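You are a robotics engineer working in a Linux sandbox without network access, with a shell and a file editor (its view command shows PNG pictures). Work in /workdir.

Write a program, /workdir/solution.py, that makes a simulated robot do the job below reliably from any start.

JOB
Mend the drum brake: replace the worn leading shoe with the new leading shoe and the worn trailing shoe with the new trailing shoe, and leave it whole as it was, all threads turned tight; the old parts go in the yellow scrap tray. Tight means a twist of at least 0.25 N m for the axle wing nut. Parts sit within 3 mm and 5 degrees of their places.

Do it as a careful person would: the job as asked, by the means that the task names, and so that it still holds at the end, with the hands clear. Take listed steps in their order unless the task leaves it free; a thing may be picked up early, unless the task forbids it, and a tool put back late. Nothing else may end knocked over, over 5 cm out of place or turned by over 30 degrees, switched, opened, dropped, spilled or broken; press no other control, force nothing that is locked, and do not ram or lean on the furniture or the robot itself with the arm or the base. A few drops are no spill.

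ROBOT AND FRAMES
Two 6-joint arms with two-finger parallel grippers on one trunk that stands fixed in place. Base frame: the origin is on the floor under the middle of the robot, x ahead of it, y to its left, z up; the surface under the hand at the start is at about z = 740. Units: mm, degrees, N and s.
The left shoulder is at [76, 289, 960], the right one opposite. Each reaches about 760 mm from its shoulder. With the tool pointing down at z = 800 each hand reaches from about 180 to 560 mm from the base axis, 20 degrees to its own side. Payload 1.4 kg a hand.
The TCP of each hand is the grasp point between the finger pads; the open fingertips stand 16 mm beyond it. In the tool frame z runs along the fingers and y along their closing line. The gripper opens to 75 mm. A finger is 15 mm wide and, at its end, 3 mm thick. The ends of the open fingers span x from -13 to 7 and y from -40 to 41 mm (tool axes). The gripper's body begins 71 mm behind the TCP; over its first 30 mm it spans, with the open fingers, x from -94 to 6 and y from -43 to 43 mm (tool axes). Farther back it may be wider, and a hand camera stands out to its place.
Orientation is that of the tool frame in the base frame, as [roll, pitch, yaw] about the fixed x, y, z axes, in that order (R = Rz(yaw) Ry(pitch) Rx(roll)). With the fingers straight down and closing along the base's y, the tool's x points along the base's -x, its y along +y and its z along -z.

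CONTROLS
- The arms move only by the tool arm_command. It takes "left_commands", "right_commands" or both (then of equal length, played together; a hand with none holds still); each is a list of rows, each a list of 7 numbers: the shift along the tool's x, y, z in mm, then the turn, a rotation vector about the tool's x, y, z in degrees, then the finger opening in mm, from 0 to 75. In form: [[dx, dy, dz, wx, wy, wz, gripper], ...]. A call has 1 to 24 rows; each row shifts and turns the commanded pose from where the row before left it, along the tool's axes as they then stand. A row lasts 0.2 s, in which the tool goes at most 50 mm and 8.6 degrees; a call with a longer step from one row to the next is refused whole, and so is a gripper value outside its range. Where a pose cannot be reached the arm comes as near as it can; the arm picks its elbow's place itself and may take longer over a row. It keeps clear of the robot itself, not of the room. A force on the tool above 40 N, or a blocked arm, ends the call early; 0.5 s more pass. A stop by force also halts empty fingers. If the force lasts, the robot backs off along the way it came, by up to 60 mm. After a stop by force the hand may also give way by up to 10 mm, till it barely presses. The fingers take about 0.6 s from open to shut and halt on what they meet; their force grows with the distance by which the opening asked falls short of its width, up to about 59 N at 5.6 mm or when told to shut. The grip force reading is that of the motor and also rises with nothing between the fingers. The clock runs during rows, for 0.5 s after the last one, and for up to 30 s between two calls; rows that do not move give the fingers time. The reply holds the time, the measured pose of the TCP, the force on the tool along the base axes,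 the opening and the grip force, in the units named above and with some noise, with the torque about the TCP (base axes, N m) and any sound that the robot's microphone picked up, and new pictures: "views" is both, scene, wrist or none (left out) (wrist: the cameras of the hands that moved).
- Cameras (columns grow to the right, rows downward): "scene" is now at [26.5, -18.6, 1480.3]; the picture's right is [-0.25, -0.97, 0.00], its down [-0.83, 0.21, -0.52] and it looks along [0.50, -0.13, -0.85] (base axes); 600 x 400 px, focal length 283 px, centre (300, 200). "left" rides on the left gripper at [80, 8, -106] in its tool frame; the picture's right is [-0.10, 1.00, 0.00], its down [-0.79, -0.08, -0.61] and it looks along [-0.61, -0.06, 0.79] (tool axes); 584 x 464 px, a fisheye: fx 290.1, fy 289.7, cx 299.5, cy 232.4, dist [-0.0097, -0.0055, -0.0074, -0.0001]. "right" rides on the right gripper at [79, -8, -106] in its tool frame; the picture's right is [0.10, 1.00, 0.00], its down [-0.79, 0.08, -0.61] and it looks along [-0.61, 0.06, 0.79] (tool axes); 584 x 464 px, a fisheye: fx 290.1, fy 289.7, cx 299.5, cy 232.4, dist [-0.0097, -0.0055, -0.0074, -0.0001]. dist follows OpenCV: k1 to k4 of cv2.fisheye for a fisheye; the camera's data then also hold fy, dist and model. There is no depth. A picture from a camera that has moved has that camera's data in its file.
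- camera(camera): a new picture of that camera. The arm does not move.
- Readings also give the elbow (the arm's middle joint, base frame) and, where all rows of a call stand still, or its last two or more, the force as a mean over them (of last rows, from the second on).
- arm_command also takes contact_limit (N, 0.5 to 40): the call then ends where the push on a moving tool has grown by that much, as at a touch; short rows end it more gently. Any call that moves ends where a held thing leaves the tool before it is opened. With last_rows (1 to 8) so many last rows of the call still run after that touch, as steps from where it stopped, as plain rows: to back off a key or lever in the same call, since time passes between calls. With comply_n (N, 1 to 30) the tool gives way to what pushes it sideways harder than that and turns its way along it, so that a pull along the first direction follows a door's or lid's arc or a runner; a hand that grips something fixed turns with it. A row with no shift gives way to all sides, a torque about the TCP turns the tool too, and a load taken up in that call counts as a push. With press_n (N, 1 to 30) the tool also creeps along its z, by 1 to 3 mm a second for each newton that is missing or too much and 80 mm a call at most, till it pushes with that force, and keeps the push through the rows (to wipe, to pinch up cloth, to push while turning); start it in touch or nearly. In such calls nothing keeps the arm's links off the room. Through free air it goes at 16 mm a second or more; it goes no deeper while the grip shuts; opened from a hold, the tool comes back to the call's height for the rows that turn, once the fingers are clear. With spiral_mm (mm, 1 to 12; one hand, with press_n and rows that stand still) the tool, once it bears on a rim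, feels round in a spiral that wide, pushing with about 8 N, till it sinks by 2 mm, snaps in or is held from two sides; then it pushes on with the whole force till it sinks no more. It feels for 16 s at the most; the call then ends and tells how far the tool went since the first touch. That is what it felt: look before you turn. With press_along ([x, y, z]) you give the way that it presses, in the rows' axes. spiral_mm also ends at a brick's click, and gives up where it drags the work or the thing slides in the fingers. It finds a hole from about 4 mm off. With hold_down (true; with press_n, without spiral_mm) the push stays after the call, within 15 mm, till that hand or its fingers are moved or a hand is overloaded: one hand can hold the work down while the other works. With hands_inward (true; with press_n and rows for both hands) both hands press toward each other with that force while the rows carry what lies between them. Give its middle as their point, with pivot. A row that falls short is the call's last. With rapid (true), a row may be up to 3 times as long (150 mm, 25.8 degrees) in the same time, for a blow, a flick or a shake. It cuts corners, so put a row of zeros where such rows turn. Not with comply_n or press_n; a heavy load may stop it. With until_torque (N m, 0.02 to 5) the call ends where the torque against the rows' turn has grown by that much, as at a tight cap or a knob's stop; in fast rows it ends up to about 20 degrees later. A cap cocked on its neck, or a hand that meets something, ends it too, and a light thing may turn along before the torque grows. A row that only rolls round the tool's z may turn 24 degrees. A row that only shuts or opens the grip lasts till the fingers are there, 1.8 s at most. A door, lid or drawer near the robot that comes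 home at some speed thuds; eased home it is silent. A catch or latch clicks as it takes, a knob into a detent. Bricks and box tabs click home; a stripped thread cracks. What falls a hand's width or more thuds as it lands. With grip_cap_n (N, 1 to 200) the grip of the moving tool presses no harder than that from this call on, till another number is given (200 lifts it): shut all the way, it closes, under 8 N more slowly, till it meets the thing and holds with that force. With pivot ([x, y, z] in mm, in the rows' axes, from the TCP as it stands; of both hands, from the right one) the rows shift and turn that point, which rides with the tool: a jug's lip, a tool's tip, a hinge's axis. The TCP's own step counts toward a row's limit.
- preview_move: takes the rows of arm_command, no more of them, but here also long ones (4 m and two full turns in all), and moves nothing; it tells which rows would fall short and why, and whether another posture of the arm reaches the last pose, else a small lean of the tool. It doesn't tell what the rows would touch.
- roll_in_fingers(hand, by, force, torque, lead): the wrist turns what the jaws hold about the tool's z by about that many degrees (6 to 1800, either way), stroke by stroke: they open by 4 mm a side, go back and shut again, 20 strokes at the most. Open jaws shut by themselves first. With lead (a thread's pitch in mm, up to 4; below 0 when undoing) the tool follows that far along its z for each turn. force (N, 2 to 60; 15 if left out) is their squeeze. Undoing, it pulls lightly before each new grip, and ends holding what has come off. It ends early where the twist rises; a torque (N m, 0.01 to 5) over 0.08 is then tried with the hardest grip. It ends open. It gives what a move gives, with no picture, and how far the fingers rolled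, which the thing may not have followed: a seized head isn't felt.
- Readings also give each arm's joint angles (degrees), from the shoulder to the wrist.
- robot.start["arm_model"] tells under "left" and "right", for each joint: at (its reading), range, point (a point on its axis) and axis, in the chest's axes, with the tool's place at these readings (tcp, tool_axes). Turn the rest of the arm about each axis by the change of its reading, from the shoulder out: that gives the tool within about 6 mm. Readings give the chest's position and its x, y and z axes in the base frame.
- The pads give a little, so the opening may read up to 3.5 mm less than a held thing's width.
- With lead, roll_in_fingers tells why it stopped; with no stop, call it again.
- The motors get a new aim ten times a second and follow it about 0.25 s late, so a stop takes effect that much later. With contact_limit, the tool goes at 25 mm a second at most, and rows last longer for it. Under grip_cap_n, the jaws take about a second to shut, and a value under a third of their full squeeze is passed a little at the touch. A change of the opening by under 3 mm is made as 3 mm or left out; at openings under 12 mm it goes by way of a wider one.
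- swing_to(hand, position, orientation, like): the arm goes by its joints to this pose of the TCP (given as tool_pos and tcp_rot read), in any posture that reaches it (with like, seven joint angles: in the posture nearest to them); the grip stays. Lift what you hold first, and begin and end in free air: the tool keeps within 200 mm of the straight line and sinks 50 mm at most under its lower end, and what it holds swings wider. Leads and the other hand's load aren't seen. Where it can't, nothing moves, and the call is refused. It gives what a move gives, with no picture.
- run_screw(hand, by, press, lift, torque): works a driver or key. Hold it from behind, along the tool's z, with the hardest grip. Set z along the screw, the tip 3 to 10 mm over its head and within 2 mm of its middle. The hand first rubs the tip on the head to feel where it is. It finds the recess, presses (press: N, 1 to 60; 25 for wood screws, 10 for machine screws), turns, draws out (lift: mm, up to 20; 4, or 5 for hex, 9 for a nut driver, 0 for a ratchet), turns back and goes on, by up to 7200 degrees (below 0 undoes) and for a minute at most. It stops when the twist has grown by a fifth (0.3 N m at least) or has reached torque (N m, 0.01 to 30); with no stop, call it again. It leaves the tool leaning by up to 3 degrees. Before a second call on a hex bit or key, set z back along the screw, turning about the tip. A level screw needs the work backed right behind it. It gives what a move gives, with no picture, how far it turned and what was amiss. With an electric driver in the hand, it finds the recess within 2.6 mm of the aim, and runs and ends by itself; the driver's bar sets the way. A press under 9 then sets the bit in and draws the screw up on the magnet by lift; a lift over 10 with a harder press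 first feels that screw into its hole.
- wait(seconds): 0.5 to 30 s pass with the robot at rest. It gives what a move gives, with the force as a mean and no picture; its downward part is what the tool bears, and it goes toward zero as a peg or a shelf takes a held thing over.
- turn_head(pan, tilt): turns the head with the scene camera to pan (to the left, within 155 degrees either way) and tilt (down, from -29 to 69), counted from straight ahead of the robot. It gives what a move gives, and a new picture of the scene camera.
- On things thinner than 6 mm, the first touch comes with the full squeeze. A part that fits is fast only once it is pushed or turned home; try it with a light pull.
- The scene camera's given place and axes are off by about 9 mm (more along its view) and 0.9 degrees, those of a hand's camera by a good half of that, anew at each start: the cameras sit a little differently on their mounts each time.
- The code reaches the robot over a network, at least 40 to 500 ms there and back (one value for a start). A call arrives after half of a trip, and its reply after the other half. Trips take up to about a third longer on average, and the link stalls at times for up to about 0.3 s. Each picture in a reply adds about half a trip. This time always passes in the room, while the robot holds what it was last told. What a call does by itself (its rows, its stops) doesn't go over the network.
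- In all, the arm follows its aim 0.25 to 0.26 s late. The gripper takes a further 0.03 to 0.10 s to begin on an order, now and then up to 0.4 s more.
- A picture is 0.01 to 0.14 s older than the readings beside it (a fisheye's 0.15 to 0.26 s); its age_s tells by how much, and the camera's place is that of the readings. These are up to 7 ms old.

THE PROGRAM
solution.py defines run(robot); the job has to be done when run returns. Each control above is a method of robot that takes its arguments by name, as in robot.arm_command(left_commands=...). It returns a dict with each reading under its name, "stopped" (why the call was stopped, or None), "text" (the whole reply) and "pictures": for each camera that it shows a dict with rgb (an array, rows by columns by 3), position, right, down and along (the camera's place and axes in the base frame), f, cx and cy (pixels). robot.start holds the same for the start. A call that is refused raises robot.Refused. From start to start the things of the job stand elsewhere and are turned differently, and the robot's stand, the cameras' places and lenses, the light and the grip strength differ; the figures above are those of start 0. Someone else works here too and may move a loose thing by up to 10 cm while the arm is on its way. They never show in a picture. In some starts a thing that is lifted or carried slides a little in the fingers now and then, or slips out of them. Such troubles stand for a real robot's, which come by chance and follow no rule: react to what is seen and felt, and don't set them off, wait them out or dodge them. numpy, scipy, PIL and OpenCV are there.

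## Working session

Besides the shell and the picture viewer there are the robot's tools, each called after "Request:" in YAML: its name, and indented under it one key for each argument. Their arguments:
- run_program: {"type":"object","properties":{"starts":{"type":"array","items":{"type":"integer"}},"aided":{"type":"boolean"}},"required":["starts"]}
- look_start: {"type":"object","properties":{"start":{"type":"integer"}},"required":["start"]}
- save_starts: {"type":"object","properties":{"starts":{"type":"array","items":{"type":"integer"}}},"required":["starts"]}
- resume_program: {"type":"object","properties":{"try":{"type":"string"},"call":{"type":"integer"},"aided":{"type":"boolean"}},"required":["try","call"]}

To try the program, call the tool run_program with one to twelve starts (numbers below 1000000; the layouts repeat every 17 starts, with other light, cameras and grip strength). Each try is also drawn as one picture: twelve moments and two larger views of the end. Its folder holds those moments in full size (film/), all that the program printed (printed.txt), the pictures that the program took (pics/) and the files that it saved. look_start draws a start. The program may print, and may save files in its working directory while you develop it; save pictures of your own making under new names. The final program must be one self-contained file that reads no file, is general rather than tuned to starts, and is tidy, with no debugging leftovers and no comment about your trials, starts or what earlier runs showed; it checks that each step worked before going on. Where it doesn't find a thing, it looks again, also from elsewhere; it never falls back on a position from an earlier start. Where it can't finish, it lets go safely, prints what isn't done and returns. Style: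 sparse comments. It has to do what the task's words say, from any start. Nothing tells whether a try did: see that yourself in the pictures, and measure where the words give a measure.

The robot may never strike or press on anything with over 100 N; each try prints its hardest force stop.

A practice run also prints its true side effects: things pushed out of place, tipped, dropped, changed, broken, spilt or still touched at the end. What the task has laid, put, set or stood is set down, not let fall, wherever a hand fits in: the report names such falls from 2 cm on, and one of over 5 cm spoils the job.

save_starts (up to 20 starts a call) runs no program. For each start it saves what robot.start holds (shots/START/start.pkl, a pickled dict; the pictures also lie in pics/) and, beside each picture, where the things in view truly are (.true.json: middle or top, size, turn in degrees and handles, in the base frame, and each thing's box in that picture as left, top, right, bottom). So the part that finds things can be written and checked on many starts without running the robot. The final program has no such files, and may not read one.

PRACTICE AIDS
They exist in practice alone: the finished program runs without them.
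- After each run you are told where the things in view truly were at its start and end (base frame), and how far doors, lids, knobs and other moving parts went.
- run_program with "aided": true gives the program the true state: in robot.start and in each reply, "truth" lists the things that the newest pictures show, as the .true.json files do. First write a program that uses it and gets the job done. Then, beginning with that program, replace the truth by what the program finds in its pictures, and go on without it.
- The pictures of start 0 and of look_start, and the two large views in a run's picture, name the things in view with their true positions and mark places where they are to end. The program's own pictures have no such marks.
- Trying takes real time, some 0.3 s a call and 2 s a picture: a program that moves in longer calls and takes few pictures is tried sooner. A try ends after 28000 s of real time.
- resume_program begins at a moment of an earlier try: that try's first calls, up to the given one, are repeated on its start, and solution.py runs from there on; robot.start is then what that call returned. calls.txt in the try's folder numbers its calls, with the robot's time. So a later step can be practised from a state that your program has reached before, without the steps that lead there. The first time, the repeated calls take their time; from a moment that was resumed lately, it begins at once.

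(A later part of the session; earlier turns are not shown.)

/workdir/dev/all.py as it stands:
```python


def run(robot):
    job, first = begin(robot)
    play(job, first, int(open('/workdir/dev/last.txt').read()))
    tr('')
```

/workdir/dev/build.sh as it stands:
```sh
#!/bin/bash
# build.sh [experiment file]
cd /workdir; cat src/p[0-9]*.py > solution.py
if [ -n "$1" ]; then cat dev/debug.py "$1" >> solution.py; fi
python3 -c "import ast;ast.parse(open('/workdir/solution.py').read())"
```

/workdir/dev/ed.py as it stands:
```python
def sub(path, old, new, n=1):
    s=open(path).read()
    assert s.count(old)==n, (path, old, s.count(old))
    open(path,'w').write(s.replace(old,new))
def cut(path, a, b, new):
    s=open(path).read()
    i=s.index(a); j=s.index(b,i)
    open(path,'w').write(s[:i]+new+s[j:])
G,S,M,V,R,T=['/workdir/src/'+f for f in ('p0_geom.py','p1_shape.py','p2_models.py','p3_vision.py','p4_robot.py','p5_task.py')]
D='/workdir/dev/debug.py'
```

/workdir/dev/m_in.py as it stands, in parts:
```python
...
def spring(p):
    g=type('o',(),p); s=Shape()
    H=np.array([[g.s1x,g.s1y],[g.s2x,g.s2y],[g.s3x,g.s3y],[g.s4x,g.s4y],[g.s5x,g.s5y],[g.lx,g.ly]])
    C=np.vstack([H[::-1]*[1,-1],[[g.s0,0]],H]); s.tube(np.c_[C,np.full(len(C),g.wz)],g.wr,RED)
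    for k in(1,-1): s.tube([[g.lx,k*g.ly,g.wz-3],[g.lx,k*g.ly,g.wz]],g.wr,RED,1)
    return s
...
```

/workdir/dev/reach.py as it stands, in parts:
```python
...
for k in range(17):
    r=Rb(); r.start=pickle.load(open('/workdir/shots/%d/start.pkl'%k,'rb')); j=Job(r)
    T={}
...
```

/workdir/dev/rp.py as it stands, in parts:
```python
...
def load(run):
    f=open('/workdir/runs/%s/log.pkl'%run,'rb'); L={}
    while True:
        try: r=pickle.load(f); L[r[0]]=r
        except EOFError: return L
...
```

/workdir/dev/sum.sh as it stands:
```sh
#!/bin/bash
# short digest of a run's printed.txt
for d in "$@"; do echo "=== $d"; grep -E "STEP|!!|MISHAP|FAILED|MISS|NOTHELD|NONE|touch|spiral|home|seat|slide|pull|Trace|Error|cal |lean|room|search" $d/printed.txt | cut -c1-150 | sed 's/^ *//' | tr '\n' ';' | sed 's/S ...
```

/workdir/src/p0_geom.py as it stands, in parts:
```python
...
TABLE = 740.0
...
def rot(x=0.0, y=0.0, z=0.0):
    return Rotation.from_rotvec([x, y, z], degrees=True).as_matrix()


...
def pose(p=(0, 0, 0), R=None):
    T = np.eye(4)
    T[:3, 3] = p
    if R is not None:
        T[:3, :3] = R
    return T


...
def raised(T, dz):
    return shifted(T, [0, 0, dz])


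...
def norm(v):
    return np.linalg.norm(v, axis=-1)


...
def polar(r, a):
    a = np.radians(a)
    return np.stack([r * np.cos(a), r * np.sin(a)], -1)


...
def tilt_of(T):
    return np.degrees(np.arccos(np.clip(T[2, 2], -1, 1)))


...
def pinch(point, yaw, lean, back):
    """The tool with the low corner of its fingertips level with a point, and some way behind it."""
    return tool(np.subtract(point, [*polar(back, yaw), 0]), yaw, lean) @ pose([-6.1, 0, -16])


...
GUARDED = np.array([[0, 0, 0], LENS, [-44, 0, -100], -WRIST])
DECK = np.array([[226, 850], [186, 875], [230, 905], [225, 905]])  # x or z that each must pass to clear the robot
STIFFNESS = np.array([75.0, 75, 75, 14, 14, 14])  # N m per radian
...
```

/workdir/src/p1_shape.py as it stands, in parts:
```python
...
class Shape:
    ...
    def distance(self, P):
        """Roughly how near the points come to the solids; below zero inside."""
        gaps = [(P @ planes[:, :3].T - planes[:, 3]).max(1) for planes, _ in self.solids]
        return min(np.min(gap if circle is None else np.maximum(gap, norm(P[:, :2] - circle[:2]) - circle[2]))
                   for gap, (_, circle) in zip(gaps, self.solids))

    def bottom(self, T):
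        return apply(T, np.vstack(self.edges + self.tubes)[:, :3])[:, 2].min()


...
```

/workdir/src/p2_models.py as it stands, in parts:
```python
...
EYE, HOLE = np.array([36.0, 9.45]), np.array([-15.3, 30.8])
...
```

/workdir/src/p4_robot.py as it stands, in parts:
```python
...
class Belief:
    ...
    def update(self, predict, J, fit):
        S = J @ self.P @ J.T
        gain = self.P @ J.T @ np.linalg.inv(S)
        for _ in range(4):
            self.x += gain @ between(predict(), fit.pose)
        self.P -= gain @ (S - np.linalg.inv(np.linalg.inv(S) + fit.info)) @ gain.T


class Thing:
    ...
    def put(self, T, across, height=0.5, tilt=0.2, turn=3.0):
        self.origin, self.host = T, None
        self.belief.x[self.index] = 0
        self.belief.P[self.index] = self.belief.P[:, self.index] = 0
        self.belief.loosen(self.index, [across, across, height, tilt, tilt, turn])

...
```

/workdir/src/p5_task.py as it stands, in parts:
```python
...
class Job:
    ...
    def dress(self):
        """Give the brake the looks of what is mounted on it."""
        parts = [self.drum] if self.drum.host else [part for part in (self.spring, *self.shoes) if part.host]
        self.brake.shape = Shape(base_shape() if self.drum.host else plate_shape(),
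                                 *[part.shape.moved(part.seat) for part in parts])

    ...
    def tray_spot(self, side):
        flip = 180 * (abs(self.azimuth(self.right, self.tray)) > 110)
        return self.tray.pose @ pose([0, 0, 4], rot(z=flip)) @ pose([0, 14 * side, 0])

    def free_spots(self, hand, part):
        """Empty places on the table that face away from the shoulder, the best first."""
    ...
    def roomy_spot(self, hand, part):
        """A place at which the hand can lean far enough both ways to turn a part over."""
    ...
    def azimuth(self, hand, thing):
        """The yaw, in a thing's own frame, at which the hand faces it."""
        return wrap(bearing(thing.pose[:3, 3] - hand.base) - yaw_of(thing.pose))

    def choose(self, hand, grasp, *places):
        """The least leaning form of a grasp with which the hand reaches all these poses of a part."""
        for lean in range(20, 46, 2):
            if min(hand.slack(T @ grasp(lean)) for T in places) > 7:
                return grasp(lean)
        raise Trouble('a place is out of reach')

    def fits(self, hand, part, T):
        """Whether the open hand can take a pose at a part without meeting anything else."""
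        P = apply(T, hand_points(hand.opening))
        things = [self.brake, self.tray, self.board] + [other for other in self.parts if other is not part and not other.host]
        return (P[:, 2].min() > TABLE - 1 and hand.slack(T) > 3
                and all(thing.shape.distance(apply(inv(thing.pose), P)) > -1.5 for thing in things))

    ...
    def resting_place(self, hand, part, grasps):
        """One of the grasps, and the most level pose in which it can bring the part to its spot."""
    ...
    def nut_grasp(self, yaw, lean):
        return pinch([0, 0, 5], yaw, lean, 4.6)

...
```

Request:
run_program:
  starts: [1]
  aided: true

```text
start 1: the program ran to its end; ended at 25 s after 222 calls; force stops 0; side effects: none; picture: runs/029_start1/film.png
truly, at the start (base frame, mm): brake back plate middle [521.0, 19.0, 798.0], turned -84.0 degrees; new leading shoe middle [475.0, 196.0, 758.0], turned -90.0 degrees; new trailing shoe middle [475.0, 278.0, 758.0], turned 90.0 degrees; brake drum middle [521.0, 19.0, 807.0], turned -84.0 degrees; axle wing nut middle [521.0, 19.0, 849.0], turned -84.0 degrees; tray top [480.0, -281.0, 744.0], turned -68.0 degrees; yellow scrap tray middle [480.0, -281.0, 757.0], turned -68.0 degrees; brake parts board middle [545.0, 292.0, 749.0], turned -90.0 degrees
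truly, at the end (base frame, mm): brake back plate middle [521.0, 19.0, 798.0], turned -84.0 degrees; new leading shoe middle [475.0, 196.0, 758.0], turned -90.0 degrees; new trailing shoe middle [475.0, 278.0, 758.0], turned 90.0 degrees; brake drum middle [521.0, 19.0, 807.0], turned -84.0 degrees; axle wing nut middle [521.0, 19.0, 849.0], turned -84.0 degrees; tray top [480.0, -281.0, 744.0], turned -68.0 degrees; yellow scrap tray middle [480.0, -281.0, 757.0], turned -68.0 degrees; brake parts board middle [545.0, 292.0, 749.0], turned -90.0 degrees
); short by 8.0 mm and 2.0 degrees; another posture of the arm reaches the last pose)
right lean -34 [351. 757. 345. 890. 439. 815. 474. 869.] -226.0 (array([  4.6,  62.1,  64.8,  85.3, -12.6, -19.1]), np.float64(435.92278048686154)) top slack -3 right hand would fall short: row 14, 16 (row 14: joint 4 at its end (1 is at the shoulder); short by 6.0 mm and 3.0 degrees; another posture of the arm reaches the last pose)
right lean -23 [265. 757. 239. 886. 327. 832. 347. 894.] 37.0 (array([ 54.4,  76.2,  27.7,  97.9,  -6.3, -15.4]), np.float64(501.31936415206405)) top slack -25 right hand would fall short: row 13, 14, 15, 16 (row 13: joint 4 at its end (1 is at the shoulder); short by 7.0 mm and 1.0 degrees; another posture of the arm reaches the last pose)
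right lean -53 [316. 800. 347. 928. 406. 825. 451. 864.] -138.0 (array([ 11.2,  63.3,  66.5,  94.4, -33.5, -29.6]), np.float64(431.9175467491609)) top slack -11 right hand would fall short: row 6, 7, 8, 9, 10, 11, 12, 13, 14, 15, 16 (row 6: joint 4 at its end (1 is at the shoulder); short by 10.0 mm and 4.0 degrees; another posture of the arm reaches the last pose)
right lean -65 [267. 800. 315. 918. 353. 803. 400. 832.] -122.0 (array([ 12.2,  63.5,  79.8,  90.1, -44. , -27.3]), np.float64(396.2092512845724)) top slack -6 right hand would fall short: row 5, 6, 7, 8, 10, 12 (row 5: joint 4 at its end (1 is at the shoulder); short by 12.0 mm and 4.0 degrees; another posture of the arm reaches the last pose)
right lean -51 [308. 800. 333. 929. 387. 828. 425. 869.] -196.0 (array([ -0.2,  56.7,  79.3,  87. , -31.4, -29.1]), np.float64(397.5167656664139)) top slack -5 right hand would fall short: row 7, 10, 12, 14, 16 (row 7: joint 4 at its end (1 is at the shoulder); short by 5.0 mm and 4.0 degrees; another posture of the arm reaches the last pose)
right lean -56 [280. 800. 311. 926. 359. 820. 400. 857.] -160.0 (array([  5.2,  55.7,  86.3,  82.7, -37.6, -31.6]), np.float64(376.6872677291365)) top slack -1 right hand would fall short: row 7, 9, 12 (row 7: joint 4 at its end (1 is at the shoulder); short by 3.0 mm and 2.0 degrees; another posture of the arm reaches the last pose)
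right lean -61 [362. 800. 386. 922. 411. 811. 438. 844.] -173.0 (array([ -3.2,  62.5,  74. ,  85.3, -48.7, -40. ]), np.float64(412.3861171359479)) top slack -2 right hand would fall short: row 6, 7, 9, 11 (row 6: joint 4 at its end (1 is at the shoulder); short by 4.0 mm and 3.0 degrees; another posture of the arm reaches the last pose)
```

```bash
cd /workdir; head -1 runs/029_start1/printed.txt | cut -c1-400; wc -l runs/029_start1/printed.txt; grep -v "joint 4 at" runs/029_start1/printed.txt | sed 's/array//; s/np.float64//; s/hand would fall short//; s/another posture.*//' | cut -c1-250 | head -40; grep -c "joint 4 at" runs/029_start1/printed.txt; grep "joint 4 at" runs/029_start1/printed.txt | grep -E "2[0-4] \(row" | cut -c1-250 | head
```

```text
{'stopped': None, 'text': 'every row is in reach', 'every row is in reach': '', 'truth': [{'name': 'brake back plate', 'centre': [521.0, 19.0, 798.0], 'size': [160.0, 150.0, 116.0], 'yaw': -84.0, 'tilt': 0, 'foot_top_z': [740.0, 856.0]}, {'name': 'new leading shoe', 'centre': [475.0, 196.0, 758.0], 'size': [51.0, 91.0, 18.0], 'yaw': -90.0, 'tilt': 0, 'foot_top_z': [749.0, 767.0]}, {'name': 'new tr
61 runs/029_start1/printed.txt
{'stopped': None, 'text': 'every row is in reach', 'every row is in reach': '', 'truth': [{'name': 'brake back plate', 'centre': [521.0, 19.0, 798.0], 'size': [160.0, 150.0, 116.0], 'yaw': -84.0, 'tilt': 0, 'foot_top_z': [740.0, 856.0]}, {'name': 'ne
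left lean 28 [309. 757. 193. 814. 302. 866. 272. 925.] 50.0 (([-50.9,  30.6, 108.4,  28.9, -25.1,  63.1]), (302.2723112306857)) top slack 45 left : row 22, 23 (row 22: the arm would meet the robot's body; short by 19.0 mm and 0.0 degrees; no clear po
left lean 20 [243. 757. 333. 830. 236. 866. 254. 928.] 130.0 (([ -39.8,   20.6,  123.7,   41. ,   18.9, -106. ]), (243.649815451028)) top slack 12 left : row 22, 23 (row 22: the arm would meet the robot's body; short by 14.0 mm and 0.0 degrees; no cl
left lean 62 [318. 800. 189. 780. 252. 886. 195. 918.] 57.0 (([-63.3,  25.6, 122. ,   7. , -58.1,  60.9]), (250.42707565439676)) top slack 22 left : row 19, 20, 21, 22, 23 (row 19: the arm would meet the robot's body; short by 12.0 mm and 0.0 degrees
left lean -2 [251. 757. 276. 866. 235. 855. 234. 922.] 291.0 (([ 12.4,   9.4, 143.6,  26.7,   2.1,  97.2]), (161.70175165932088)) top slack 21 left : row 21, 22, 23 (row 21: the arm would meet the robot's body; short by 16.0 mm and 0.0 degrees; no cl
{'stopped': None, 'text': 'every row is in reach', 'every row is in reach': '', 'truth': [{'name': 'brake back plate', 'centre': [521.0, 19.0, 798.0], 'size': [160.0, 150.0, 116.0], 'yaw': -84.0, 'tilt': 0, 'foot_top_z': [740.0, 856.0]}, {'name': 'ne
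right lean 52 [318. 800. 192. 802. 269. 896. 220. 937.] 88.0 (([ 69.3,  50.7,  66.6,  60.6,  51.9, -87.4]), (431.49205982474666)) top slack 17 right : row 20, 21, 22, 23 (row 20: the arm would meet the robot's body; short by 5.0 mm and 0.0 degrees; n
54
```

```bash
cd /workdir; python3 - <<'E'
exec(open('/workdir/dev/ed.py').read())
sub(G,"[186, 875], [230, 905]","[194, 875], [245, 905]")
E
ls shots; cat > dev/layouts.py <<'E'
exec(open('/workdir/dev/rp.py').read())
import time
def layout(s):
    class Rb: pass
    rb=Rb(); rb.start=pickle.load(open('/workdir/shots/%d/start.pkl'%s,'rb')); job=Job(rb)
    tru={}
    for f in glob.glob('/workdir/shots/%d/pics/*.true.json'%s):
        d=json.load(open(f)); d=d if isinstance(d,list) else next(v for v in d.values() if isinstance(v,list))
        tru.update({t['name']:t for t in d})
    for th,n in ((job.brake,'brake back plate'),(job.tray,'yellow scrap tray'),(job.board,'brake parts board')):
        if n not in tru: return None
        th.put(pose([*tru[n]['centre'][:2],TABLE],rot(z=tru[n]['yaw']+90)),1)
    job.near=min(job.hands,key=lambda h: norm(job.brake.pose[:3,3]-h.base))
    for side,shoe in job.new.items():
        shoe.put(job.board.pose@pose([-69,-57+15.5*side,17.8]),1)
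        shoe.spot=shoe.pose@pose([0,10*side,-8.8]); job.worn[side].spot=job.tray_spot(side)
    for part in (job.drum,job.spring,job.nut): part.spot=next(job.free_spots(job.near,part),None)
    job.drum.spot=job.drum.spot@pose(R=rot(z=-job.azimuth(job.near,job.brake)))
    return job
E
cat > /tmp/z.py <<'E'
exec(open('/workdir/dev/layouts.py').read())
def note(*a): OUT.append(a[1:3])
for s in range(17):
    job=layout(s)
    if job is None: print(s,'?'); continue
    hand=job.near; OUT=[]; az=job.azimuth(hand,job.brake)
    if any(p.spot is None for p in job.parts): print(s,'NO ROOM'); continue
    G={job.nut:(job.nut_grasp(0,20),45),job.drum:(pinch([0,0,43],az,20,4.6),75),job.spring:(pinch([0,0,-4.2],0,20,1),56)}
    for part,(g,o) in G.items():
        hand.opening=o
        _,P=job.resting_place(hand,part,[g]); part.put(P,1); job.dress()
    G[job.spring]=(pinch([HOLE[0],0,-2.8],0,20,4),75)
    ok=[]
    for part in (job.spring,job.drum,job.nut):
        for lean in (20,26,32):
            g={job.nut:job.nut_grasp(0,lean),job.drum:pinch([0,0,43],az,lean,4.6),job.spring:pinch([HOLE[0],0,-2.8],0,lean,4)}[part]
            hand.opening=G[part][1]; ok.append(int(job.fits(hand,part,part.pose@g)))
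    for side,shoe in job.new.items():
        job.left.opening=21; yaw=0.7*job.azimuth(job.left,job.brake)
        ok+=[int(job.fits(job.left,shoe,shoe.pose@pinch([*polar(47.9,yaw+90*side),1.5],yaw,lean,5.5))) for lean in (20,32,44)]
    lean=[]
    try:
        lean=[round(180-tilt_of(job.choose(hand,f,job.brake.pose@raised(h,up)))) for f,h,up in ((lambda l:pinch([HOLE[0],0,-2.8],0,l,4),job.spring.home,25),(lambda l:pinch([0,0,43],az,l,4.6),job.drum.home,85),(partial(job.nut_grasp,0),job.nut.home@pose(R=rot(z=az+30)),25))]
    except Trouble: pass
    hand.opening=75; S=job.roomy_spot(hand,job.spring)
    print(s,hand.side[0],[p.spot[:2,3].round() for p in (job.drum,job.spring,job.nut)],OUT[:3],''.join(map(str,ok)),lean,'roomy',S is not job.spring.spot)
E
python3 /tmp/z.py | sed 's/array//g'
```

```text
0
1
10
11
12
13
14
15
16
2
3
4
5
6
7
8
9Traceback (most recent call last):
  File "/tmp/z.py", line 17, in <module>
    hand.opening=G[part][1]; ok.append(int(job.fits(hand,part,part.pose@g)))
                                           ~~~~~~~~^^^^^^^^^^^^^^^^^^^^^^^
  File "<string>", line 1125, in fits
  File "<string>", line 1125, in <genexpr>
  File "<string>", line 279, in distance
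ValueError: min() iterable argument is empty
```

```bash
cd /workdir; python3 - <<'E'
exec(open('/workdir/dev/ed.py').read())
cut(S,"        gaps = [(P @ planes","    def bottom(",'''        least = np.inf
        for planes, circle in self.solids:
            gap = (P @ planes[:, :3].T - planes[:, 3]).max(1)
            if circle is not None:
                gap = np.maximum(gap, norm(P[:, :2] - circle[:2]) - circle[2])
            least = min(least, gap.min())
        return least

''')
E
python3 /tmp/z.py | sed 's/array//g'
```

```text
0 r [([319.,  10.]), ([ 343., -130.]), ([ 373., -230.])] [(0, 0), (0, 0), (0, 0)] 111111111111111 [20, 20, 20] roomy True
1 l [([349., -10.]), ([333., 120.]), ([ 273., -120.])] [(0, 0), (0, 0), (0, 0)] 111111111111111 [20, 22, 22] roomy True
2 l [([349.,  70.]), ([ 283., -110.]), ([343., 190.])] [(0, 0), (0, 0), (0, 0)] 111111111111111 [20, 20, 20] roomy True
3 r [([329., -80.]), ([283., 110.]), ([ 333., -200.])] [(0, 0), (0, 0), (0, 0)] 111111111111111 [20, 20, 20] roomy True
4 r [([329., -90.]), ([ 353., -230.]), ([293., 100.])] [(0, 0), (0, 0), (0, 0)] 111111111111111 [20, 20, 20] roomy True
5 l [([319.,  40.]), ([343., 170.]), ([343., 260.])] [(0, 0), (0, 0), (0, 0)] 111111111111111 [20, 20, 20] roomy True
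6 l [([329.,  50.]), ([ 273., -120.]), ([343., 170.])] [(0, 0), (0, 0), (0, 0)] 111111111111111 [20, 20, 20] roomy True
7 r [([339., -60.]), ([ 343., -200.]), ([283., 110.])] [(0, 0), (0, 0), (0, 0)] 111111111111111 [20, 20, 20] roomy True
8 l [([309.,  20.]), ([343., 150.]), ([343., 240.])] [(0, 0), (0, 0), (0, 0)] 111111111111111 [20, 20, 20] roomy True
9 l [([339.,  10.]), ([333., 140.]), ([ 273., -120.])] [(0, 0), (0, 0), (0, 0)] 111111111111111 [20, 22, 20] roomy True
10 l [([329.,  40.]), ([333., 170.]), ([ 273., -120.])] [(0, 0), (0, 0), (0, 0)] 111111111111111 [20, 20, 20] roomy True
11 l [([349.,  50.]), ([ 283., -110.]), ([373., 180.])] [(0, 0), (0, 0), (0, 0)] 111111111111111 [20, 20, 20] roomy True
12 l [([339., -20.]), ([353., 130.]), ([343., 230.])] [(0, 0), (0, 0), (0, 0)] 111111111111111 [20, 20, 20] roomy True
13 l [([339.,  40.]), ([ 273., -120.]), ([333., 160.])] [(0, 0), (0, 0), (0, 0)] 111111111111111 [20, 22, 20] roomy True
14 l [([309.,  10.]), ([333., 140.]), ([343., 230.])] [(0, 0), (0, 0), (0, 0)] 111111111111111 [20, 20, 20] roomy True
15 r [([319., -50.]), ([ 333., -180.]), ([273., 120.])] [(0, 0), (0, 0), (0, 0)] 111111111111111 [20, 20, 20] roomy True
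16 l [([349.,  70.]), ([ 283., -110.]), ([343., 190.])] [(0, 0), (0, 0), (0, 0)] 111111111111111 [20, 20, 20] roomy True
```

```bash
cd /workdir; bash dev/build.sh dev/all.py; cat dev/last.txt; rm -rf dev/src_030; cp -r src dev/src_030; sed -i 's/touch|spiral|home|seat/height|stray|place [^0]|seat/' dev/sum.sh
```

```text
99
```

Request:
run_program:
  starts: [206,209,210,211,212,214,215,216,217,218,219,220]
  aided: true

```text
start 206: the program ran to its end; ended at 1250 s after 644 calls; force stops 0; side effects: none; picture: runs/030_start206/film.png
truly, at the start (base frame, mm): brake back plate middle [530.0, 68.0, 798.0], turned -88.0 degrees; new leading shoe middle [476.0, 261.0, 758.0], turned -91.0 degrees; new trailing shoe middle [478.0, 343.0, 758.0], turned 89.0 degrees; brake drum middle [530.0, 68.0, 807.0], turned -88.0 degrees; axle wing nut middle [530.0, 68.0, 849.0], turned -88.0 degrees; tray top [493.0, -240.0, 744.0], turned -102.0 degrees; yellow scrap tray middle [493.0, -240.0, 757.0], turned -102.0 degrees; brake parts board middle [549.0, 356.0, 749.0], turned -91.0 degrees
truly, at the end (base frame, mm): brake back plate middle [530.0, 68.0, 798.0], turned -88.0 degrees; brake drum middle [530.0, 68.0, 807.0], turned -88.0 degrees; axle wing nut middle [530.0, 68.0, 849.0], turned -14.0 degrees; worn leading shoe middle [482.0, -280.0, 753.0], turned -101.0 degrees; worn trailing shoe middle [500.0, -200.0, 753.0], turned 78.0 degrees; tray top [493.0, -240.0, 744.0], turned -102.0 degrees; yellow scrap tray middle [493.0, -240.0, 757.0], turned -102.0 degrees; brake parts board middle [549.0, 356.0, 749.0], turned -91.0 degrees
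rn 21 -92 17.7 0.04 False 99.02 @598
    turn 18 -90 46.8 0.06 False 98.65 @602
    turn 18 -90 17.7 0.05 False 98.27 @606
   141 l see brake sup 0.82 sh 0.95 d [ 0.  -0.3 -0.5 -0.2 -0.1  0.1] at [517.9  74.2  -0.1] [ 0.  -0.   2.6] @609
   142 l meas nut sup 0.69 sh 0.95 d [ 0.1 -0.   0.8 -0.   0.1 -1. ] @609
    turn 17 -89 46.8 0.07 False 98.68 @613
    turn 18 -90 17.7 0.05 False 98.3 @617
    turn 18 -90 46.8 0.02 False 97.93 @621
   143 l see brake sup 0.81 sh 0.93 d [-0.2 -0.6 -0.   0.   0.1 -0.2] at [517.9  74.2  -0.1] [ 0.  -0.   2.6] @624
   144 l meas nut sup 0.75 sh 0.95 d [ 0.   0.  -0.7 -0.1 -0.   2.7] @624
  !! call 627 arm_command {'stopped': 'stopped in row 6 (left hand): the torque grew by the amount asked; the commanded pose is now the measured one'}
    turn 21 -19 17.7 -0.03 True 97.15 @627
    turn 2 -4 17.7 0.21 False 97.14 @628
    turn -3 -5 17.7 0.13 False 97.12 @629
    turn -7 -5 17.4 0.14 False 97.1 @630
    turn -12 -4 17.4 0.19 False 97.08 @631
    turn -17 -4 17.4 0.25 False 97.06 @632
    turn -21 -3 17.4 0.29 False 97.05 @633
    turn -24 -3 17.4 0.35 False 97.04 @634
    turn -27 -3 17.7 0.34 False 97.02 @635
    turn -31 -4 17.7 0.31 False 97.0 @636
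    turn -34 -4 18.0 0.35 False 96.99 @637
    turn -38 -3 17.7 0.43 False 96.98 @638
    turn -41 -3 17.7 0.43 False 96.97 @639
    turn -44 -2 17.7 0.55 False 96.96 @640
   145 l see brake sup 0.89 sh 0.95 d [ 0.2  0.6 -0.   0.   0.1 -0.3] at [517.9  74.2  -0.1] [ 0.  -0.   2.6] @643
   146 l meas nut sup 0.75 sh 0.94 d [ 0.1  0.2  0.2 -0.3  0.1 32. ] @643
STEP 12 take the hands away @643 t 1246
    truth brake back plate [530.0, 68.0, 798.0] yaw -88.0 tilt 0 [740.0, 856.0]
    truth new leading shoe [531.0, 41.0, 785.0] yaw -87.0 tilt 0 [776.0, 794.0]
    truth new trailing shoe [529.0, 95.0, 785.0] yaw 92.0 tilt 180 [776.0, 794.0]
    truth brake drum [530.0, 68.0, 807.0] yaw -88.0 tilt 0 [777.0, 837.0]
    truth axle wing nut [530.0, 68.0, 849.0] yaw -14.0 tilt 0 [837.0, 861.0]
    truth yellow scrap tray [493.0, -240.0, 757.0] yaw -102.0 tilt 0 [740.0, 775.0]
    truth brake parts board [549.0, 356.0, 749.0] yaw -91.0 tilt 0 [740.0, 759.0]
    truth drum brake leaflet [829.0, 74.0, 873.0] yaw -90.0 tilt 0 [740.0, 1005.0]
    truth red horseshoe spring [534.0, 68.0, 785.0] yaw -88.0 tilt 0 [780.0, 791.0]
    truth worn leading shoe [482.0, -280.0, 753.0] yaw -101.0 tilt 0 [744.0, 762.0]
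    truth worn trailing shoe [500.0, -200.0, 753.0] yaw 78.0 tilt 180 [744.0, 762.0]

start 209: the program ran to its end; ended at 1240 s after 627 calls; force stops 0; side effects: none; picture: runs/030_start209/film.png
truly, at the start (base frame, mm): brake back plate middle [492.0, 64.0, 798.0], turned -85.0 degrees; new leading shoe middle [479.0, 266.0, 758.0], turned -90.0 degrees; new trailing shoe middle [479.0, 349.0, 758.0], turned 90.0 degrees; brake drum middle [492.0, 64.0, 807.0], turned -85.0 degrees; axle wing nut middle [492.0, 64.0, 849.0], turned -85.0 degrees; tray top [536.0, -204.0, 744.0], turned -78.0 degrees; yellow scrap tray middle [536.0, -204.0, 757.0], turned -78.0 degrees; brake parts board middle [549.0, 362.0, 749.0], turned -90.0 degrees
truly, at the end (base frame, mm): brake back plate middle [492.0, 64.0, 798.0], turned -85.0 degrees; brake drum middle [492.0, 64.0, 807.0], turned -86.0 degrees; axle wing nut middle [492.0, 64.0, 849.0], turned -14.0 degrees; worn leading shoe middle [545.0, -245.0, 753.0], turned -77.0 degrees; worn trailing shoe middle [524.0, -166.0, 753.0], turned 102.0 degrees; tray top [536.0, -204.0, 744.0], turned -78.0 degrees; yellow scrap tray middle [536.0, -204.0, 757.0], turned -78.0 degrees; brake parts board middle [549.0, 362.0, 749.0], turned -90.0 degrees
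2 False 97.88 @592
   143 l see brake sup 0.86 sh 0.86 d [-0.3  0.2 -0.2  0.  -0.   0.1] at [496.2  65.1  -0.3] [-0.1  0.1  5.2] @595
   144 l meas nut sup 0.72 sh 0.95 d [-0.   0.  -0.1 -0.  -0.1  1.9] @595
    turn 18 -92 17.8 0.03 False 97.41 @599
   145 l see brake sup 0.85 sh 0.88 d [ 0.  -0.   0.3  0.   0.1  0. ] at [496.2  65.1  -0.3] [-0.1  0.1  5.2] @602
   146 l meas nut sup 0.70 sh 0.93 d [ 0.  -0.1  0.1 -0.3  0.  -1.4] @602
    turn 15 -89 47.0 0.03 False 97.12 @605
   147 l see brake sup 0.86 sh 0.86 d [ 0.1  0.1 -0.1 -0.  -0.  -0. ] at [496.2  65.1  -0.3] [-0.1  0.1  5.2] @608
   148 l meas nut sup 0.74 sh 0.94 d [-0.   0.1 -0.2  0.   0.   0.2] @608
  !! call 611 arm_command {'stopped': 'stopped in row 6 (left hand): the torque grew by the amount asked; the commanded pose is now the measured one'}
    turn 17 -20 17.8 -0.01 True 96.82 @611
    turn -4 -4 17.8 0.13 False 96.8 @612
    turn -8 -4 17.6 0.12 False 96.78 @613
    turn -12 -4 17.3 0.1 False 96.77 @614
    turn -16 -4 17.3 0.23 False 96.75 @615
    turn -20 -3 17.3 0.27 False 96.74 @616
    turn -24 -3 17.6 0.31 False 96.72 @617
    turn -27 -3 17.6 0.36 False 96.71 @618
    turn -30 -3 17.8 0.27 False 96.7 @619
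    turn -33 -4 17.8 0.26 False 96.68 @620
    turn -37 -3 18.1 0.37 False 96.67 @621
    turn -40 -3 18.1 0.4 False 96.66 @622
    turn -42 -2 18.1 0.51 False 96.65 @623
   149 l see brake sup 0.92 sh 0.91 d [ 0.7  0.6  0.1  0.   0.1 -0.1] at [496.2  65.1  -0.3] [-0.1  0.1  5.2] @626
   150 l meas nut sup 0.86 sh 0.94 d [ 0.1  0.2  0.5 -0.3 -0.4 30.2] @626
STEP 12 take the hands away @626 t 1235
    truth brake back plate [492.0, 64.0, 798.0] yaw -85.0 tilt 0 [740.0, 856.0]
    truth new leading shoe [494.0, 37.0, 785.0] yaw -84.0 tilt 0 [776.0, 794.0]
    truth new trailing shoe [489.0, 90.0, 785.0] yaw 95.0 tilt 180 [776.0, 794.0]
    truth brake drum [492.0, 64.0, 807.0] yaw -86.0 tilt 0 [777.0, 837.0]
    truth axle wing nut [492.0, 64.0, 849.0] yaw -14.0 tilt 0 [837.0, 861.0]
    truth yellow scrap tray [536.0, -204.0, 757.0] yaw -78.0 tilt 0 [740.0, 775.0]
    truth brake parts board [549.0, 362.0, 749.0] yaw -90.0 tilt 0 [740.0, 759.0]
    truth drum brake leaflet [794.0, -55.0, 873.0] yaw -80.0 tilt 0 [740.0, 1005.0]
    truth red horseshoe spring [496.0, 64.0, 785.0] yaw -85.0 tilt 0 [780.0, 791.0]
    truth worn leading shoe [545.0, -245.0, 753.0] yaw -77.0 tilt 0 [744.0, 762.0]
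    truth worn trailing shoe [524.0, -166.0, 753.0] yaw 102.0 tilt 180 [744.0, 762.0]

start 210: the program ran to its end; ended at 546 s after 341 calls; force stops 0; side effects: none; picture: runs/030_start210/film.png
truly, at the start (base frame, mm): brake back plate middle [503.0, 36.0, 798.0], turned -94.0 degrees; new leading shoe middle [475.0, 246.0, 758.0], turned -90.0 degrees; new trailing shoe middle [475.0, 328.0, 758.0], turned 90.0 degrees; brake drum middle [503.0, 36.0, 807.0], turned -94.0 degrees; axle wing nut middle [503.0, 36.0, 849.0], turned -94.0 degrees; tray top [475.0, -240.0, 744.0], turned -102.0 degrees; yellow scrap tray middle [475.0, -240.0, 757.0], turned -102.0 degrees; brake parts board middle [545.0, 342.0, 749.0], turned -90.0 degrees
truly, at the end (base frame, mm): brake back plate middle [503.0, 37.0, 798.0], turned -94.0 degrees; new leading shoe middle [475.0, 246.0, 758.0], turned -90.0 degrees; new trailing shoe middle [475.0, 328.0, 758.0], turned 90.0 degrees; red horseshoe spring middle [259.0, -47.0, 746.0], turned -73.0 degrees; brake drum middle [332.0, 83.0, 770.0], turned -102.0 degrees; axle wing nut middle [337.0, 206.0, 752.0], turned -20.0 degrees; worn leading shoe middle [501.0, 11.0, 785.0], turned -94.0 degrees; worn trailing shoe middle [504.0, 63.0, 785.0], turned 86.0 degrees; tray top [475.0, -240.0, 744.0], turned -102.0 degrees; yellow scrap tray middle [475.0, -240.0, 757.0], turned -102.0 degrees; brake parts board middle [545.0, 342.0, 749.0], turned -90.0 degrees
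ort by 28.0 mm and 0.0 degrees)'}
  !! call 331 arm_command {'left hand out of reach, approached as far as the arm can': 'row 1 (row 1: the arm would meet the other arm; short by 28.0 mm and 0.0 degrees)'}
    MISHAP the left hand is held up @331
FAILED 3 take out the spring Trouble(Mishap('the left hand is held up')) @331
    place 0 0 4.92 -61.12 @331
  !! call 333 arm_command {'left hand out of reach, approached as far as the arm can': 'row 1 (row 1: the arm would meet the other arm; short by 4.0 mm and 0.0 degrees)'}
  !! call 334 arm_command {'left hand out of reach, approached as far as the arm can': 'row 1 (row 1: the arm would meet the other arm; short by 36.0 mm and 1.0 degrees)'}
  !! call 335 arm_command {'left hand out of reach, approached as far as the arm can': 'row 1 (row 1: the arm would meet the other arm; short by 34.0 mm and 1.0 degrees)'}
  !! call 336 arm_command {'left hand out of reach, approached as far as the arm can': 'row 1 (row 1: the arm would meet the other arm; short by 35.0 mm and 1.0 degrees)'}
  !! call 337 arm_command {'left hand out of reach, approached as far as the arm can': 'row 1 (row 1: the arm would meet the other arm; short by 35.0 mm and 1.0 degrees)'}
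  !! call 338 arm_command {'left hand out of reach, approached as far as the arm can': 'row 1 (row 1: the arm would meet the other arm; short by 36.0 mm and 1.0 degrees)'}
  !! call 339 arm_command {'left hand out of reach, approached as far as the arm can': 'row 1 (row 1: the arm would meet the other arm; short by 36.0 mm and 1.0 degrees)'}
  !! call 340 arm_command {'heard': 'thud'}
    truth brake back plate [503.0, 37.0, 798.0] yaw -94.0 tilt 0 [740.0, 856.0]
    truth new leading shoe [475.0, 246.0, 758.0] yaw -90.0 tilt 0 [749.0, 767.0]
    truth new trailing shoe [475.0, 328.0, 758.0] yaw 90.0 tilt 180 [749.0, 767.0]
    truth brake drum [332.0, 83.0, 770.0] yaw -102.0 tilt 0 [740.0, 800.0]
    truth axle wing nut [337.0, 206.0, 752.0] yaw -20.0 tilt 0 [740.0, 764.0]
    truth yellow scrap tray [475.0, -240.0, 757.0] yaw -102.0 tilt 0 [740.0, 775.0]
    truth brake parts board [545.0, 342.0, 749.0] yaw -90.0 tilt 0 [740.0, 759.0]
    truth drum brake leaflet [817.0, 67.0, 873.0] yaw -91.0 tilt 0 [740.0, 1005.0]
    truth red horseshoe spring [259.0, -47.0, 746.0] yaw -73.0 tilt 180 [740.0, 751.0]
    truth worn leading shoe [501.0, 11.0, 785.0] yaw -94.0 tilt 0 [776.0, 794.0]
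    truth worn trailing shoe [504.0, 63.0, 785.0] yaw 86.0 tilt 180 [776.0, 794.0]

start 211: the program ran to its end; ended at 1429 s after 762 calls; force stops 0; side effects: none; picture: runs/030_start211/film.png
truly, at the start (base frame, mm): brake back plate middle [512.0, -91.0, 798.0], turned -103.0 degrees; new leading shoe middle [482.0, 114.0, 758.0], turned -89.0 degrees; new trailing shoe middle [480.0, 196.0, 758.0], turned 91.0 degrees; brake drum middle [512.0, -91.0, 807.0], turned -103.0 degrees; axle wing nut middle [512.0, -91.0, 849.0], turned -103.0 degrees; tray top [487.0, -315.0, 744.0], turned -91.0 degrees; yellow scrap tray middle [487.0, -315.0, 757.0], turned -91.0 degrees; brake parts board middle [550.0, 211.0, 749.0], turned -89.0 degrees
truly, at the end (base frame, mm): brake back plate middle [512.0, -91.0, 798.0], turned -103.0 degrees; new leading shoe middle [505.0, -117.0, 785.0], turned -103.0 degrees; new trailing shoe middle [517.0, -65.0, 785.0], turned 75.0 degrees; red horseshoe spring middle [515.0, -91.0, 785.0], turned -104.0 degrees; brake drum middle [512.0, -91.0, 807.0], turned -103.0 degrees; axle wing nut middle [512.0, -91.0, 849.0], turned 36.0 degrees; worn leading shoe middle [483.0, -357.0, 753.0], turned -90.0 degrees; worn trailing shoe middle [483.0, -276.0, 753.0], turned 89.0 degrees; tray top [487.0, -315.0, 744.0], turned -91.0 degrees; yellow scrap tray middle [487.0, -315.0, 757.0], turned -91.0 degrees; brake parts board middle [550.0, 211.0, 749.0], turned -89.0 degrees
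d [-0.2 -0.  -0.4 -0.   0.1  0. ] at [516.  -90.4  -0.3] [  0.    0.1 -13.1] @730
   176 r meas nut sup 0.69 sh 0.95 d [-0.   0.  -0.1 -0.1  0.   0.7] @730
    turn 70 -91 17.6 0.03 False 97.56 @733
   177 r see brake sup 0.93 sh 0.94 d [ 0.1  0.   0.3  0.  -0.1  0. ] at [516.  -90.4  -0.3] [  0.    0.1 -13.1] @736
   178 r meas nut sup 0.65 sh 0.95 d [-0.  -0.1  0.1  0.3 -0.4 -2.1] @736
    turn 67 -88 47.0 0.02 False 97.31 @739
   179 r see brake sup 0.94 sh 0.93 d [-0.2 -0.  -0.1  0.   0.   0. ] at [516.  -90.4  -0.3] [  0.    0.1 -13.1] @742
   180 r meas nut sup 0.68 sh 0.95 d [-0.   0.1 -0.2  0.2 -0.2  1.6] @742
  !! call 745 arm_command {'stopped': 'stopped in row 6 (right hand): the torque grew by the amount asked; the commanded pose is now the measured one'}
    turn 71 -20 17.6 -0.05 True 97.04 @745
    turn 51 -4 17.6 0.23 False 97.03 @746
    turn 47 -4 17.6 0.21 False 97.01 @747
    turn 42 -4 17.6 0.12 False 96.99 @748
    turn 38 -4 17.3 0.15 False 96.97 @749
    turn 33 -4 17.3 0.26 False 96.96 @750
    turn 30 -3 17.3 0.27 False 96.94 @751
    turn 26 -3 17.3 0.36 False 96.93 @752
    turn 23 -3 17.6 0.4 False 96.91 @753
    turn 20 -3 17.6 0.33 False 96.9 @754
    turn 17 -3 17.9 0.33 False 96.89 @755
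    turn 14 -3 17.9 0.48 False 96.88 @756
    turn 11 -2 17.9 0.48 False 96.87 @757
    turn 9 -2 17.9 0.56 False 96.86 @758
   181 r see brake sup 0.90 sh 0.90 d [ 0.1 -0.   0.2 -0.1  0.  -0.3] at [516.  -90.4  -0.3] [  0.    0.1 -13.1] @761
   182 r meas nut sup 0.76 sh 0.95 d [ 0.  -0.   0.4  0.3  0.2 29.5] @761
STEP 12 take the hands away @761 t 1424
    truth brake back plate [512.0, -91.0, 798.0] yaw -103.0 tilt 0 [740.0, 856.0]
    truth new leading shoe [505.0, -117.0, 785.0] yaw -103.0 tilt 0 [776.0, 794.0]
    truth new trailing shoe [517.0, -65.0, 785.0] yaw 75.0 tilt 180 [776.0, 794.0]
    truth brake drum [512.0, -91.0, 807.0] yaw -103.0 tilt 0 [777.0, 837.0]
    truth axle wing nut [512.0, -91.0, 849.0] yaw 36.0 tilt 0 [837.0, 861.0]
    truth yellow scrap tray [487.0, -315.0, 757.0] yaw -91.0 tilt 0 [740.0, 775.0]
    truth brake parts board [550.0, 211.0, 749.0] yaw -89.0 tilt 0 [740.0, 759.0]
    truth drum brake leaflet [815.0, -73.0, 873.0] yaw -90.0 tilt 0 [740.0, 1005.0]
    truth red horseshoe spring [515.0, -91.0, 785.0] yaw -104.0 tilt 0 [780.0, 791.0]
    truth worn leading shoe [483.0, -357.0, 753.0] yaw -90.0 tilt 0 [744.0, 762.0]
    truth worn trailing shoe [483.0, -276.0, 753.0] yaw 89.0 tilt 180 [744.0, 762.0]

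start 212: the program ran to its end; ended at 1402 s after 693 calls; force stops 0; side effects: none; picture: runs/030_start212/film.png
truly, at the start (base frame, mm): brake back plate middle [485.0, 77.0, 798.0], turned -90.0 degrees; new leading shoe middle [381.0, 373.0, 755.0], turned -4.0 degrees; new trailing shoe middle [475.0, 328.0, 758.0], turned 90.0 degrees; brake drum middle [485.0, 77.0, 807.0], turned -90.0 degrees; axle wing nut middle [485.0, 77.0, 849.0], turned -90.0 degrees; tray top [435.0, -164.0, 744.0], turned -107.0 degrees; yellow scrap tray middle [435.0, -164.0, 757.0], turned -107.0 degrees; brake parts board middle [545.0, 342.0, 749.0], turned -90.0 degrees
truly, at the end (base frame, mm): brake back plate middle [485.0, 77.0, 798.0], turned -90.0 degrees; brake drum middle [485.0, 77.0, 807.0], turned -90.0 degrees; axle wing nut middle [485.0, 77.0, 849.0], turned -16.0 degrees; worn leading shoe middle [420.0, -205.0, 753.0], turned -107.0 degrees; worn trailing shoe middle [443.0, -125.0, 753.0], turned 73.0 degrees; tray top [435.0, -164.0, 744.0], turned -107.0 degrees; yellow scrap tray middle [435.0, -164.0, 757.0], turned -107.0 degrees; brake parts board middle [545.0, 342.0, 749.0], turned -90.0 degrees
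8] @656
   148 l meas nut sup 0.70 sh 0.95 d [0.  0.1 0.2 0.  0.3 0.3] @656
    turn 18 -90 46.8 0.09 False 98.25 @659
    turn 17 -90 17.7 0.05 False 97.88 @663
   149 l see brake sup 0.84 sh 0.91 d [ 0.6  0.6 -0.1 -0.  -0.   0.1] at [494.6  72.9  -0. ] [-0.2 -0.  -0.8] @666
   150 l meas nut sup 0.68 sh 0.95 d [-0.1  0.   0.1  0.1 -0.6  1. ] @666
    turn 18 -91 46.8 0.06 False 97.62 @669
   151 l see brake sup 0.84 sh 0.88 d [-0.1 -0.3  0.2  0.1 -0.  -0. ] at [494.6  72.9  -0. ] [-0.2 -0.  -0.8] @672
   152 l meas nut sup 0.69 sh 0.95 d [ 0.1 -0.1 -0.2  0.1 -0.3  1.8] @672
  !! call 675 arm_command {'stopped': 'stopped in row 6 (left hand): the torque grew by the amount asked; the commanded pose is now the measured one'}
    turn 19 -20 17.7 -0.03 True 97.33 @675
    turn -1 -4 17.7 0.15 False 97.31 @676
    turn -5 -5 17.7 0.07 False 97.29 @677
    turn -10 -5 17.4 0.08 False 97.27 @678
    turn -15 -4 17.4 0.23 False 97.25 @679
    turn -19 -4 17.4 0.21 False 97.24 @680
    turn -23 -4 17.4 0.3 False 97.22 @681
    turn -26 -3 17.4 0.28 False 97.21 @682
    turn -30 -4 17.7 0.3 False 97.19 @683
    turn -34 -4 17.7 0.22 False 97.17 @684
    turn -38 -4 17.7 0.28 False 97.16 @685
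    turn -42 -3 17.7 0.34 False 97.14 @686
    turn -45 -3 17.7 0.43 False 97.13 @687
    turn -48 -2 17.7 0.47 False 97.12 @688
    turn -50 -2 17.7 0.57 False 97.11 @689
   153 l see brake sup 0.91 sh 0.92 d [-0.1  0.6 -0.5 -0.   0.1 -0.2] at [494.6  72.9  -0. ] [-0.2 -0.  -0.8] @692
   154 l meas nut sup 0.82 sh 0.95 d [-0.1 -0.  -0.   0.1 -0.4 34.8] @692
STEP 12 take the hands away @692 t 1398
    truth brake back plate [485.0, 77.0, 798.0] yaw -90.0 tilt 0 [740.0, 856.0]
    truth new leading shoe [485.0, 50.0, 785.0] yaw -89.0 tilt 0 [776.0, 794.0]
    truth new trailing shoe [485.0, 103.0, 785.0] yaw 90.0 tilt 180 [776.0, 794.0]
    truth brake drum [485.0, 77.0, 807.0] yaw -90.0 tilt 0 [777.0, 837.0]
    truth axle wing nut [485.0, 77.0, 849.0] yaw -16.0 tilt 0 [837.0, 861.0]
    truth yellow scrap tray [435.0, -164.0, 757.0] yaw -107.0 tilt 0 [740.0, 775.0]
    truth brake parts board [545.0, 342.0, 749.0] yaw -90.0 tilt 0 [740.0, 759.0]
    truth drum brake leaflet [825.0, 62.0, 873.0] yaw -92.0 tilt 0 [740.0, 1005.0]
    truth worn leading shoe [420.0, -205.0, 753.0] yaw -107.0 tilt 0 [744.0, 762.0]
    truth worn trailing shoe [443.0, -125.0, 753.0] yaw 73.0 tilt 180 [744.0, 762.0]
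    truth red horseshoe spring [488.0, 76.0, 785.0] yaw -89.0 tilt 0 [780.0, 791.0]

start 214: the program ran to its end; ended at 1369 s after 666 calls; force stops 0; side effects: none; picture: runs/030_start214/film.png
truly, at the start (base frame, mm): brake back plate middle [502.0, 67.0, 798.0], turned -86.0 degrees; new leading shoe middle [474.0, 246.0, 758.0], turned -90.0 degrees; new trailing shoe middle [474.0, 328.0, 758.0], turned 90.0 degrees; brake drum middle [502.0, 67.0, 807.0], turned -86.0 degrees; axle wing nut middle [502.0, 67.0, 849.0], turned -86.0 degrees; tray top [492.0, -244.0, 744.0], turned -81.0 degrees; brake parts board middle [545.0, 342.0, 749.0], turned -90.0 degrees; yellow scrap tray middle [492.0, -244.0, 757.0], turned -81.0 degrees
truly, at the end (base frame, mm): brake back plate middle [502.0, 67.0, 798.0], turned -86.0 degrees; brake drum middle [502.0, 67.0, 807.0], turned -87.0 degrees; axle wing nut middle [502.0, 67.0, 849.0], turned -16.0 degrees; worn leading shoe middle [494.0, -286.0, 753.0], turned -80.0 degrees; worn trailing shoe middle [487.0, -205.0, 753.0], turned 99.0 degrees; tray top [492.0, -244.0, 744.0], turned -81.0 degrees; yellow scrap tray middle [492.0, -244.0, 757.0], turned -81.0 degrees; brake parts board middle [545.0, 342.0, 749.0], turned -90.0 degrees
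.85 sh 0.85 d [-0.3 -0.   0.1  0.   0.1 -0.1] at [500.   63.   -0.2] [-0.   0.1  3.3] @634
   149 l meas nut sup 0.72 sh 0.95 d [ 0.1 -0.1  0.1  0.1  0.1  0.2] @634
    turn 17 -90 17.8 0.04 False 97.6 @637
   150 l see brake sup 0.82 sh 0.88 d [ 0.1 -0.4 -0.1  0.  -0.1  0. ] at [500.   63.   -0.2] [-0.   0.1  3.3] @640
   151 l meas nut sup 0.63 sh 0.94 d [ 0.  -0.1 -0.3  0.3  0.  -0.4] @640
    turn 16 -89 47.0 0.03 False 96.93 @643
   152 l see brake sup 0.84 sh 0.85 d [ 0.6  0.9  0.1 -0.  -0.1  0. ] at [500.   63.   -0.2] [-0.   0.1  3.3] @646
   153 l meas nut sup 0.74 sh 0.95 d [-0.1  0.   0.3 -0.1  0.   1.1] @646
  !! call 649 arm_command {'stopped': 'stopped in row 6 (left hand): the torque grew by the amount asked; the commanded pose is now the measured one'}
    turn 18 -20 17.8 -0.05 True 97.16 @649
    turn -3 -5 17.8 0.07 False 97.14 @650
    turn -7 -5 17.8 0.03 False 97.13 @651
    turn -12 -5 17.4 0.08 False 97.11 @652
    turn -17 -4 17.4 0.24 False 97.09 @653
    turn -20 -4 17.4 0.27 False 97.08 @654
    turn -24 -4 17.4 0.35 False 97.06 @655
    turn -27 -4 17.8 0.22 False 97.05 @656
    turn -31 -4 17.8 0.19 False 97.03 @657
    turn -35 -4 17.8 0.32 False 97.02 @658
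    turn -38 -3 17.8 0.29 False 97.0 @659
    turn -42 -3 17.8 0.43 False 96.99 @660
    turn -44 -2 17.8 0.46 False 96.98 @661
    turn -47 -2 17.8 0.57 False 96.97 @662
   154 l see brake sup 0.90 sh 0.91 d [ 0.  -0.2 -0.2 -0.   0.1 -0.2] at [500.   63.   -0.2] [-0.   0.1  3.3] @665
   155 l meas nut sup 0.84 sh 0.95 d [ 0.1  0.1  0.1 -0.3  0.4 32.7] @665
STEP 12 take the hands away @665 t 1364
    truth brake back plate [502.0, 67.0, 798.0] yaw -86.0 tilt 0 [740.0, 856.0]
    truth new leading shoe [504.0, 40.0, 785.0] yaw -85.0 tilt 0 [776.0, 794.0]
    truth new trailing shoe [500.0, 93.0, 785.0] yaw 93.0 tilt 180 [776.0, 794.0]
    truth brake drum [502.0, 67.0, 807.0] yaw -87.0 tilt 0 [777.0, 837.0]
    truth axle wing nut [502.0, 67.0, 849.0] yaw -16.0 tilt 0 [837.0, 861.0]
    truth brake parts board [545.0, 342.0, 749.0] yaw -90.0 tilt 0 [740.0, 759.0]
    truth yellow scrap tray [492.0, -244.0, 757.0] yaw -81.0 tilt 0 [740.0, 775.0]
    truth drum brake leaflet [822.0, 95.0, 873.0] yaw -88.0 tilt 0 [740.0, 1005.0]
    truth red horseshoe spring [506.0, 67.0, 785.0] yaw -86.0 tilt 0 [780.0, 791.0]
    truth worn leading shoe [494.0, -286.0, 753.0] yaw -80.0 tilt 0 [744.0, 762.0]
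    truth worn trailing shoe [487.0, -205.0, 753.0] yaw 99.0 tilt 180 [744.0, 762.0]

start 215: the program ran to its end; ended at 574 s after 342 calls; force stops 0; side effects: none; picture: runs/030_start215/film.png
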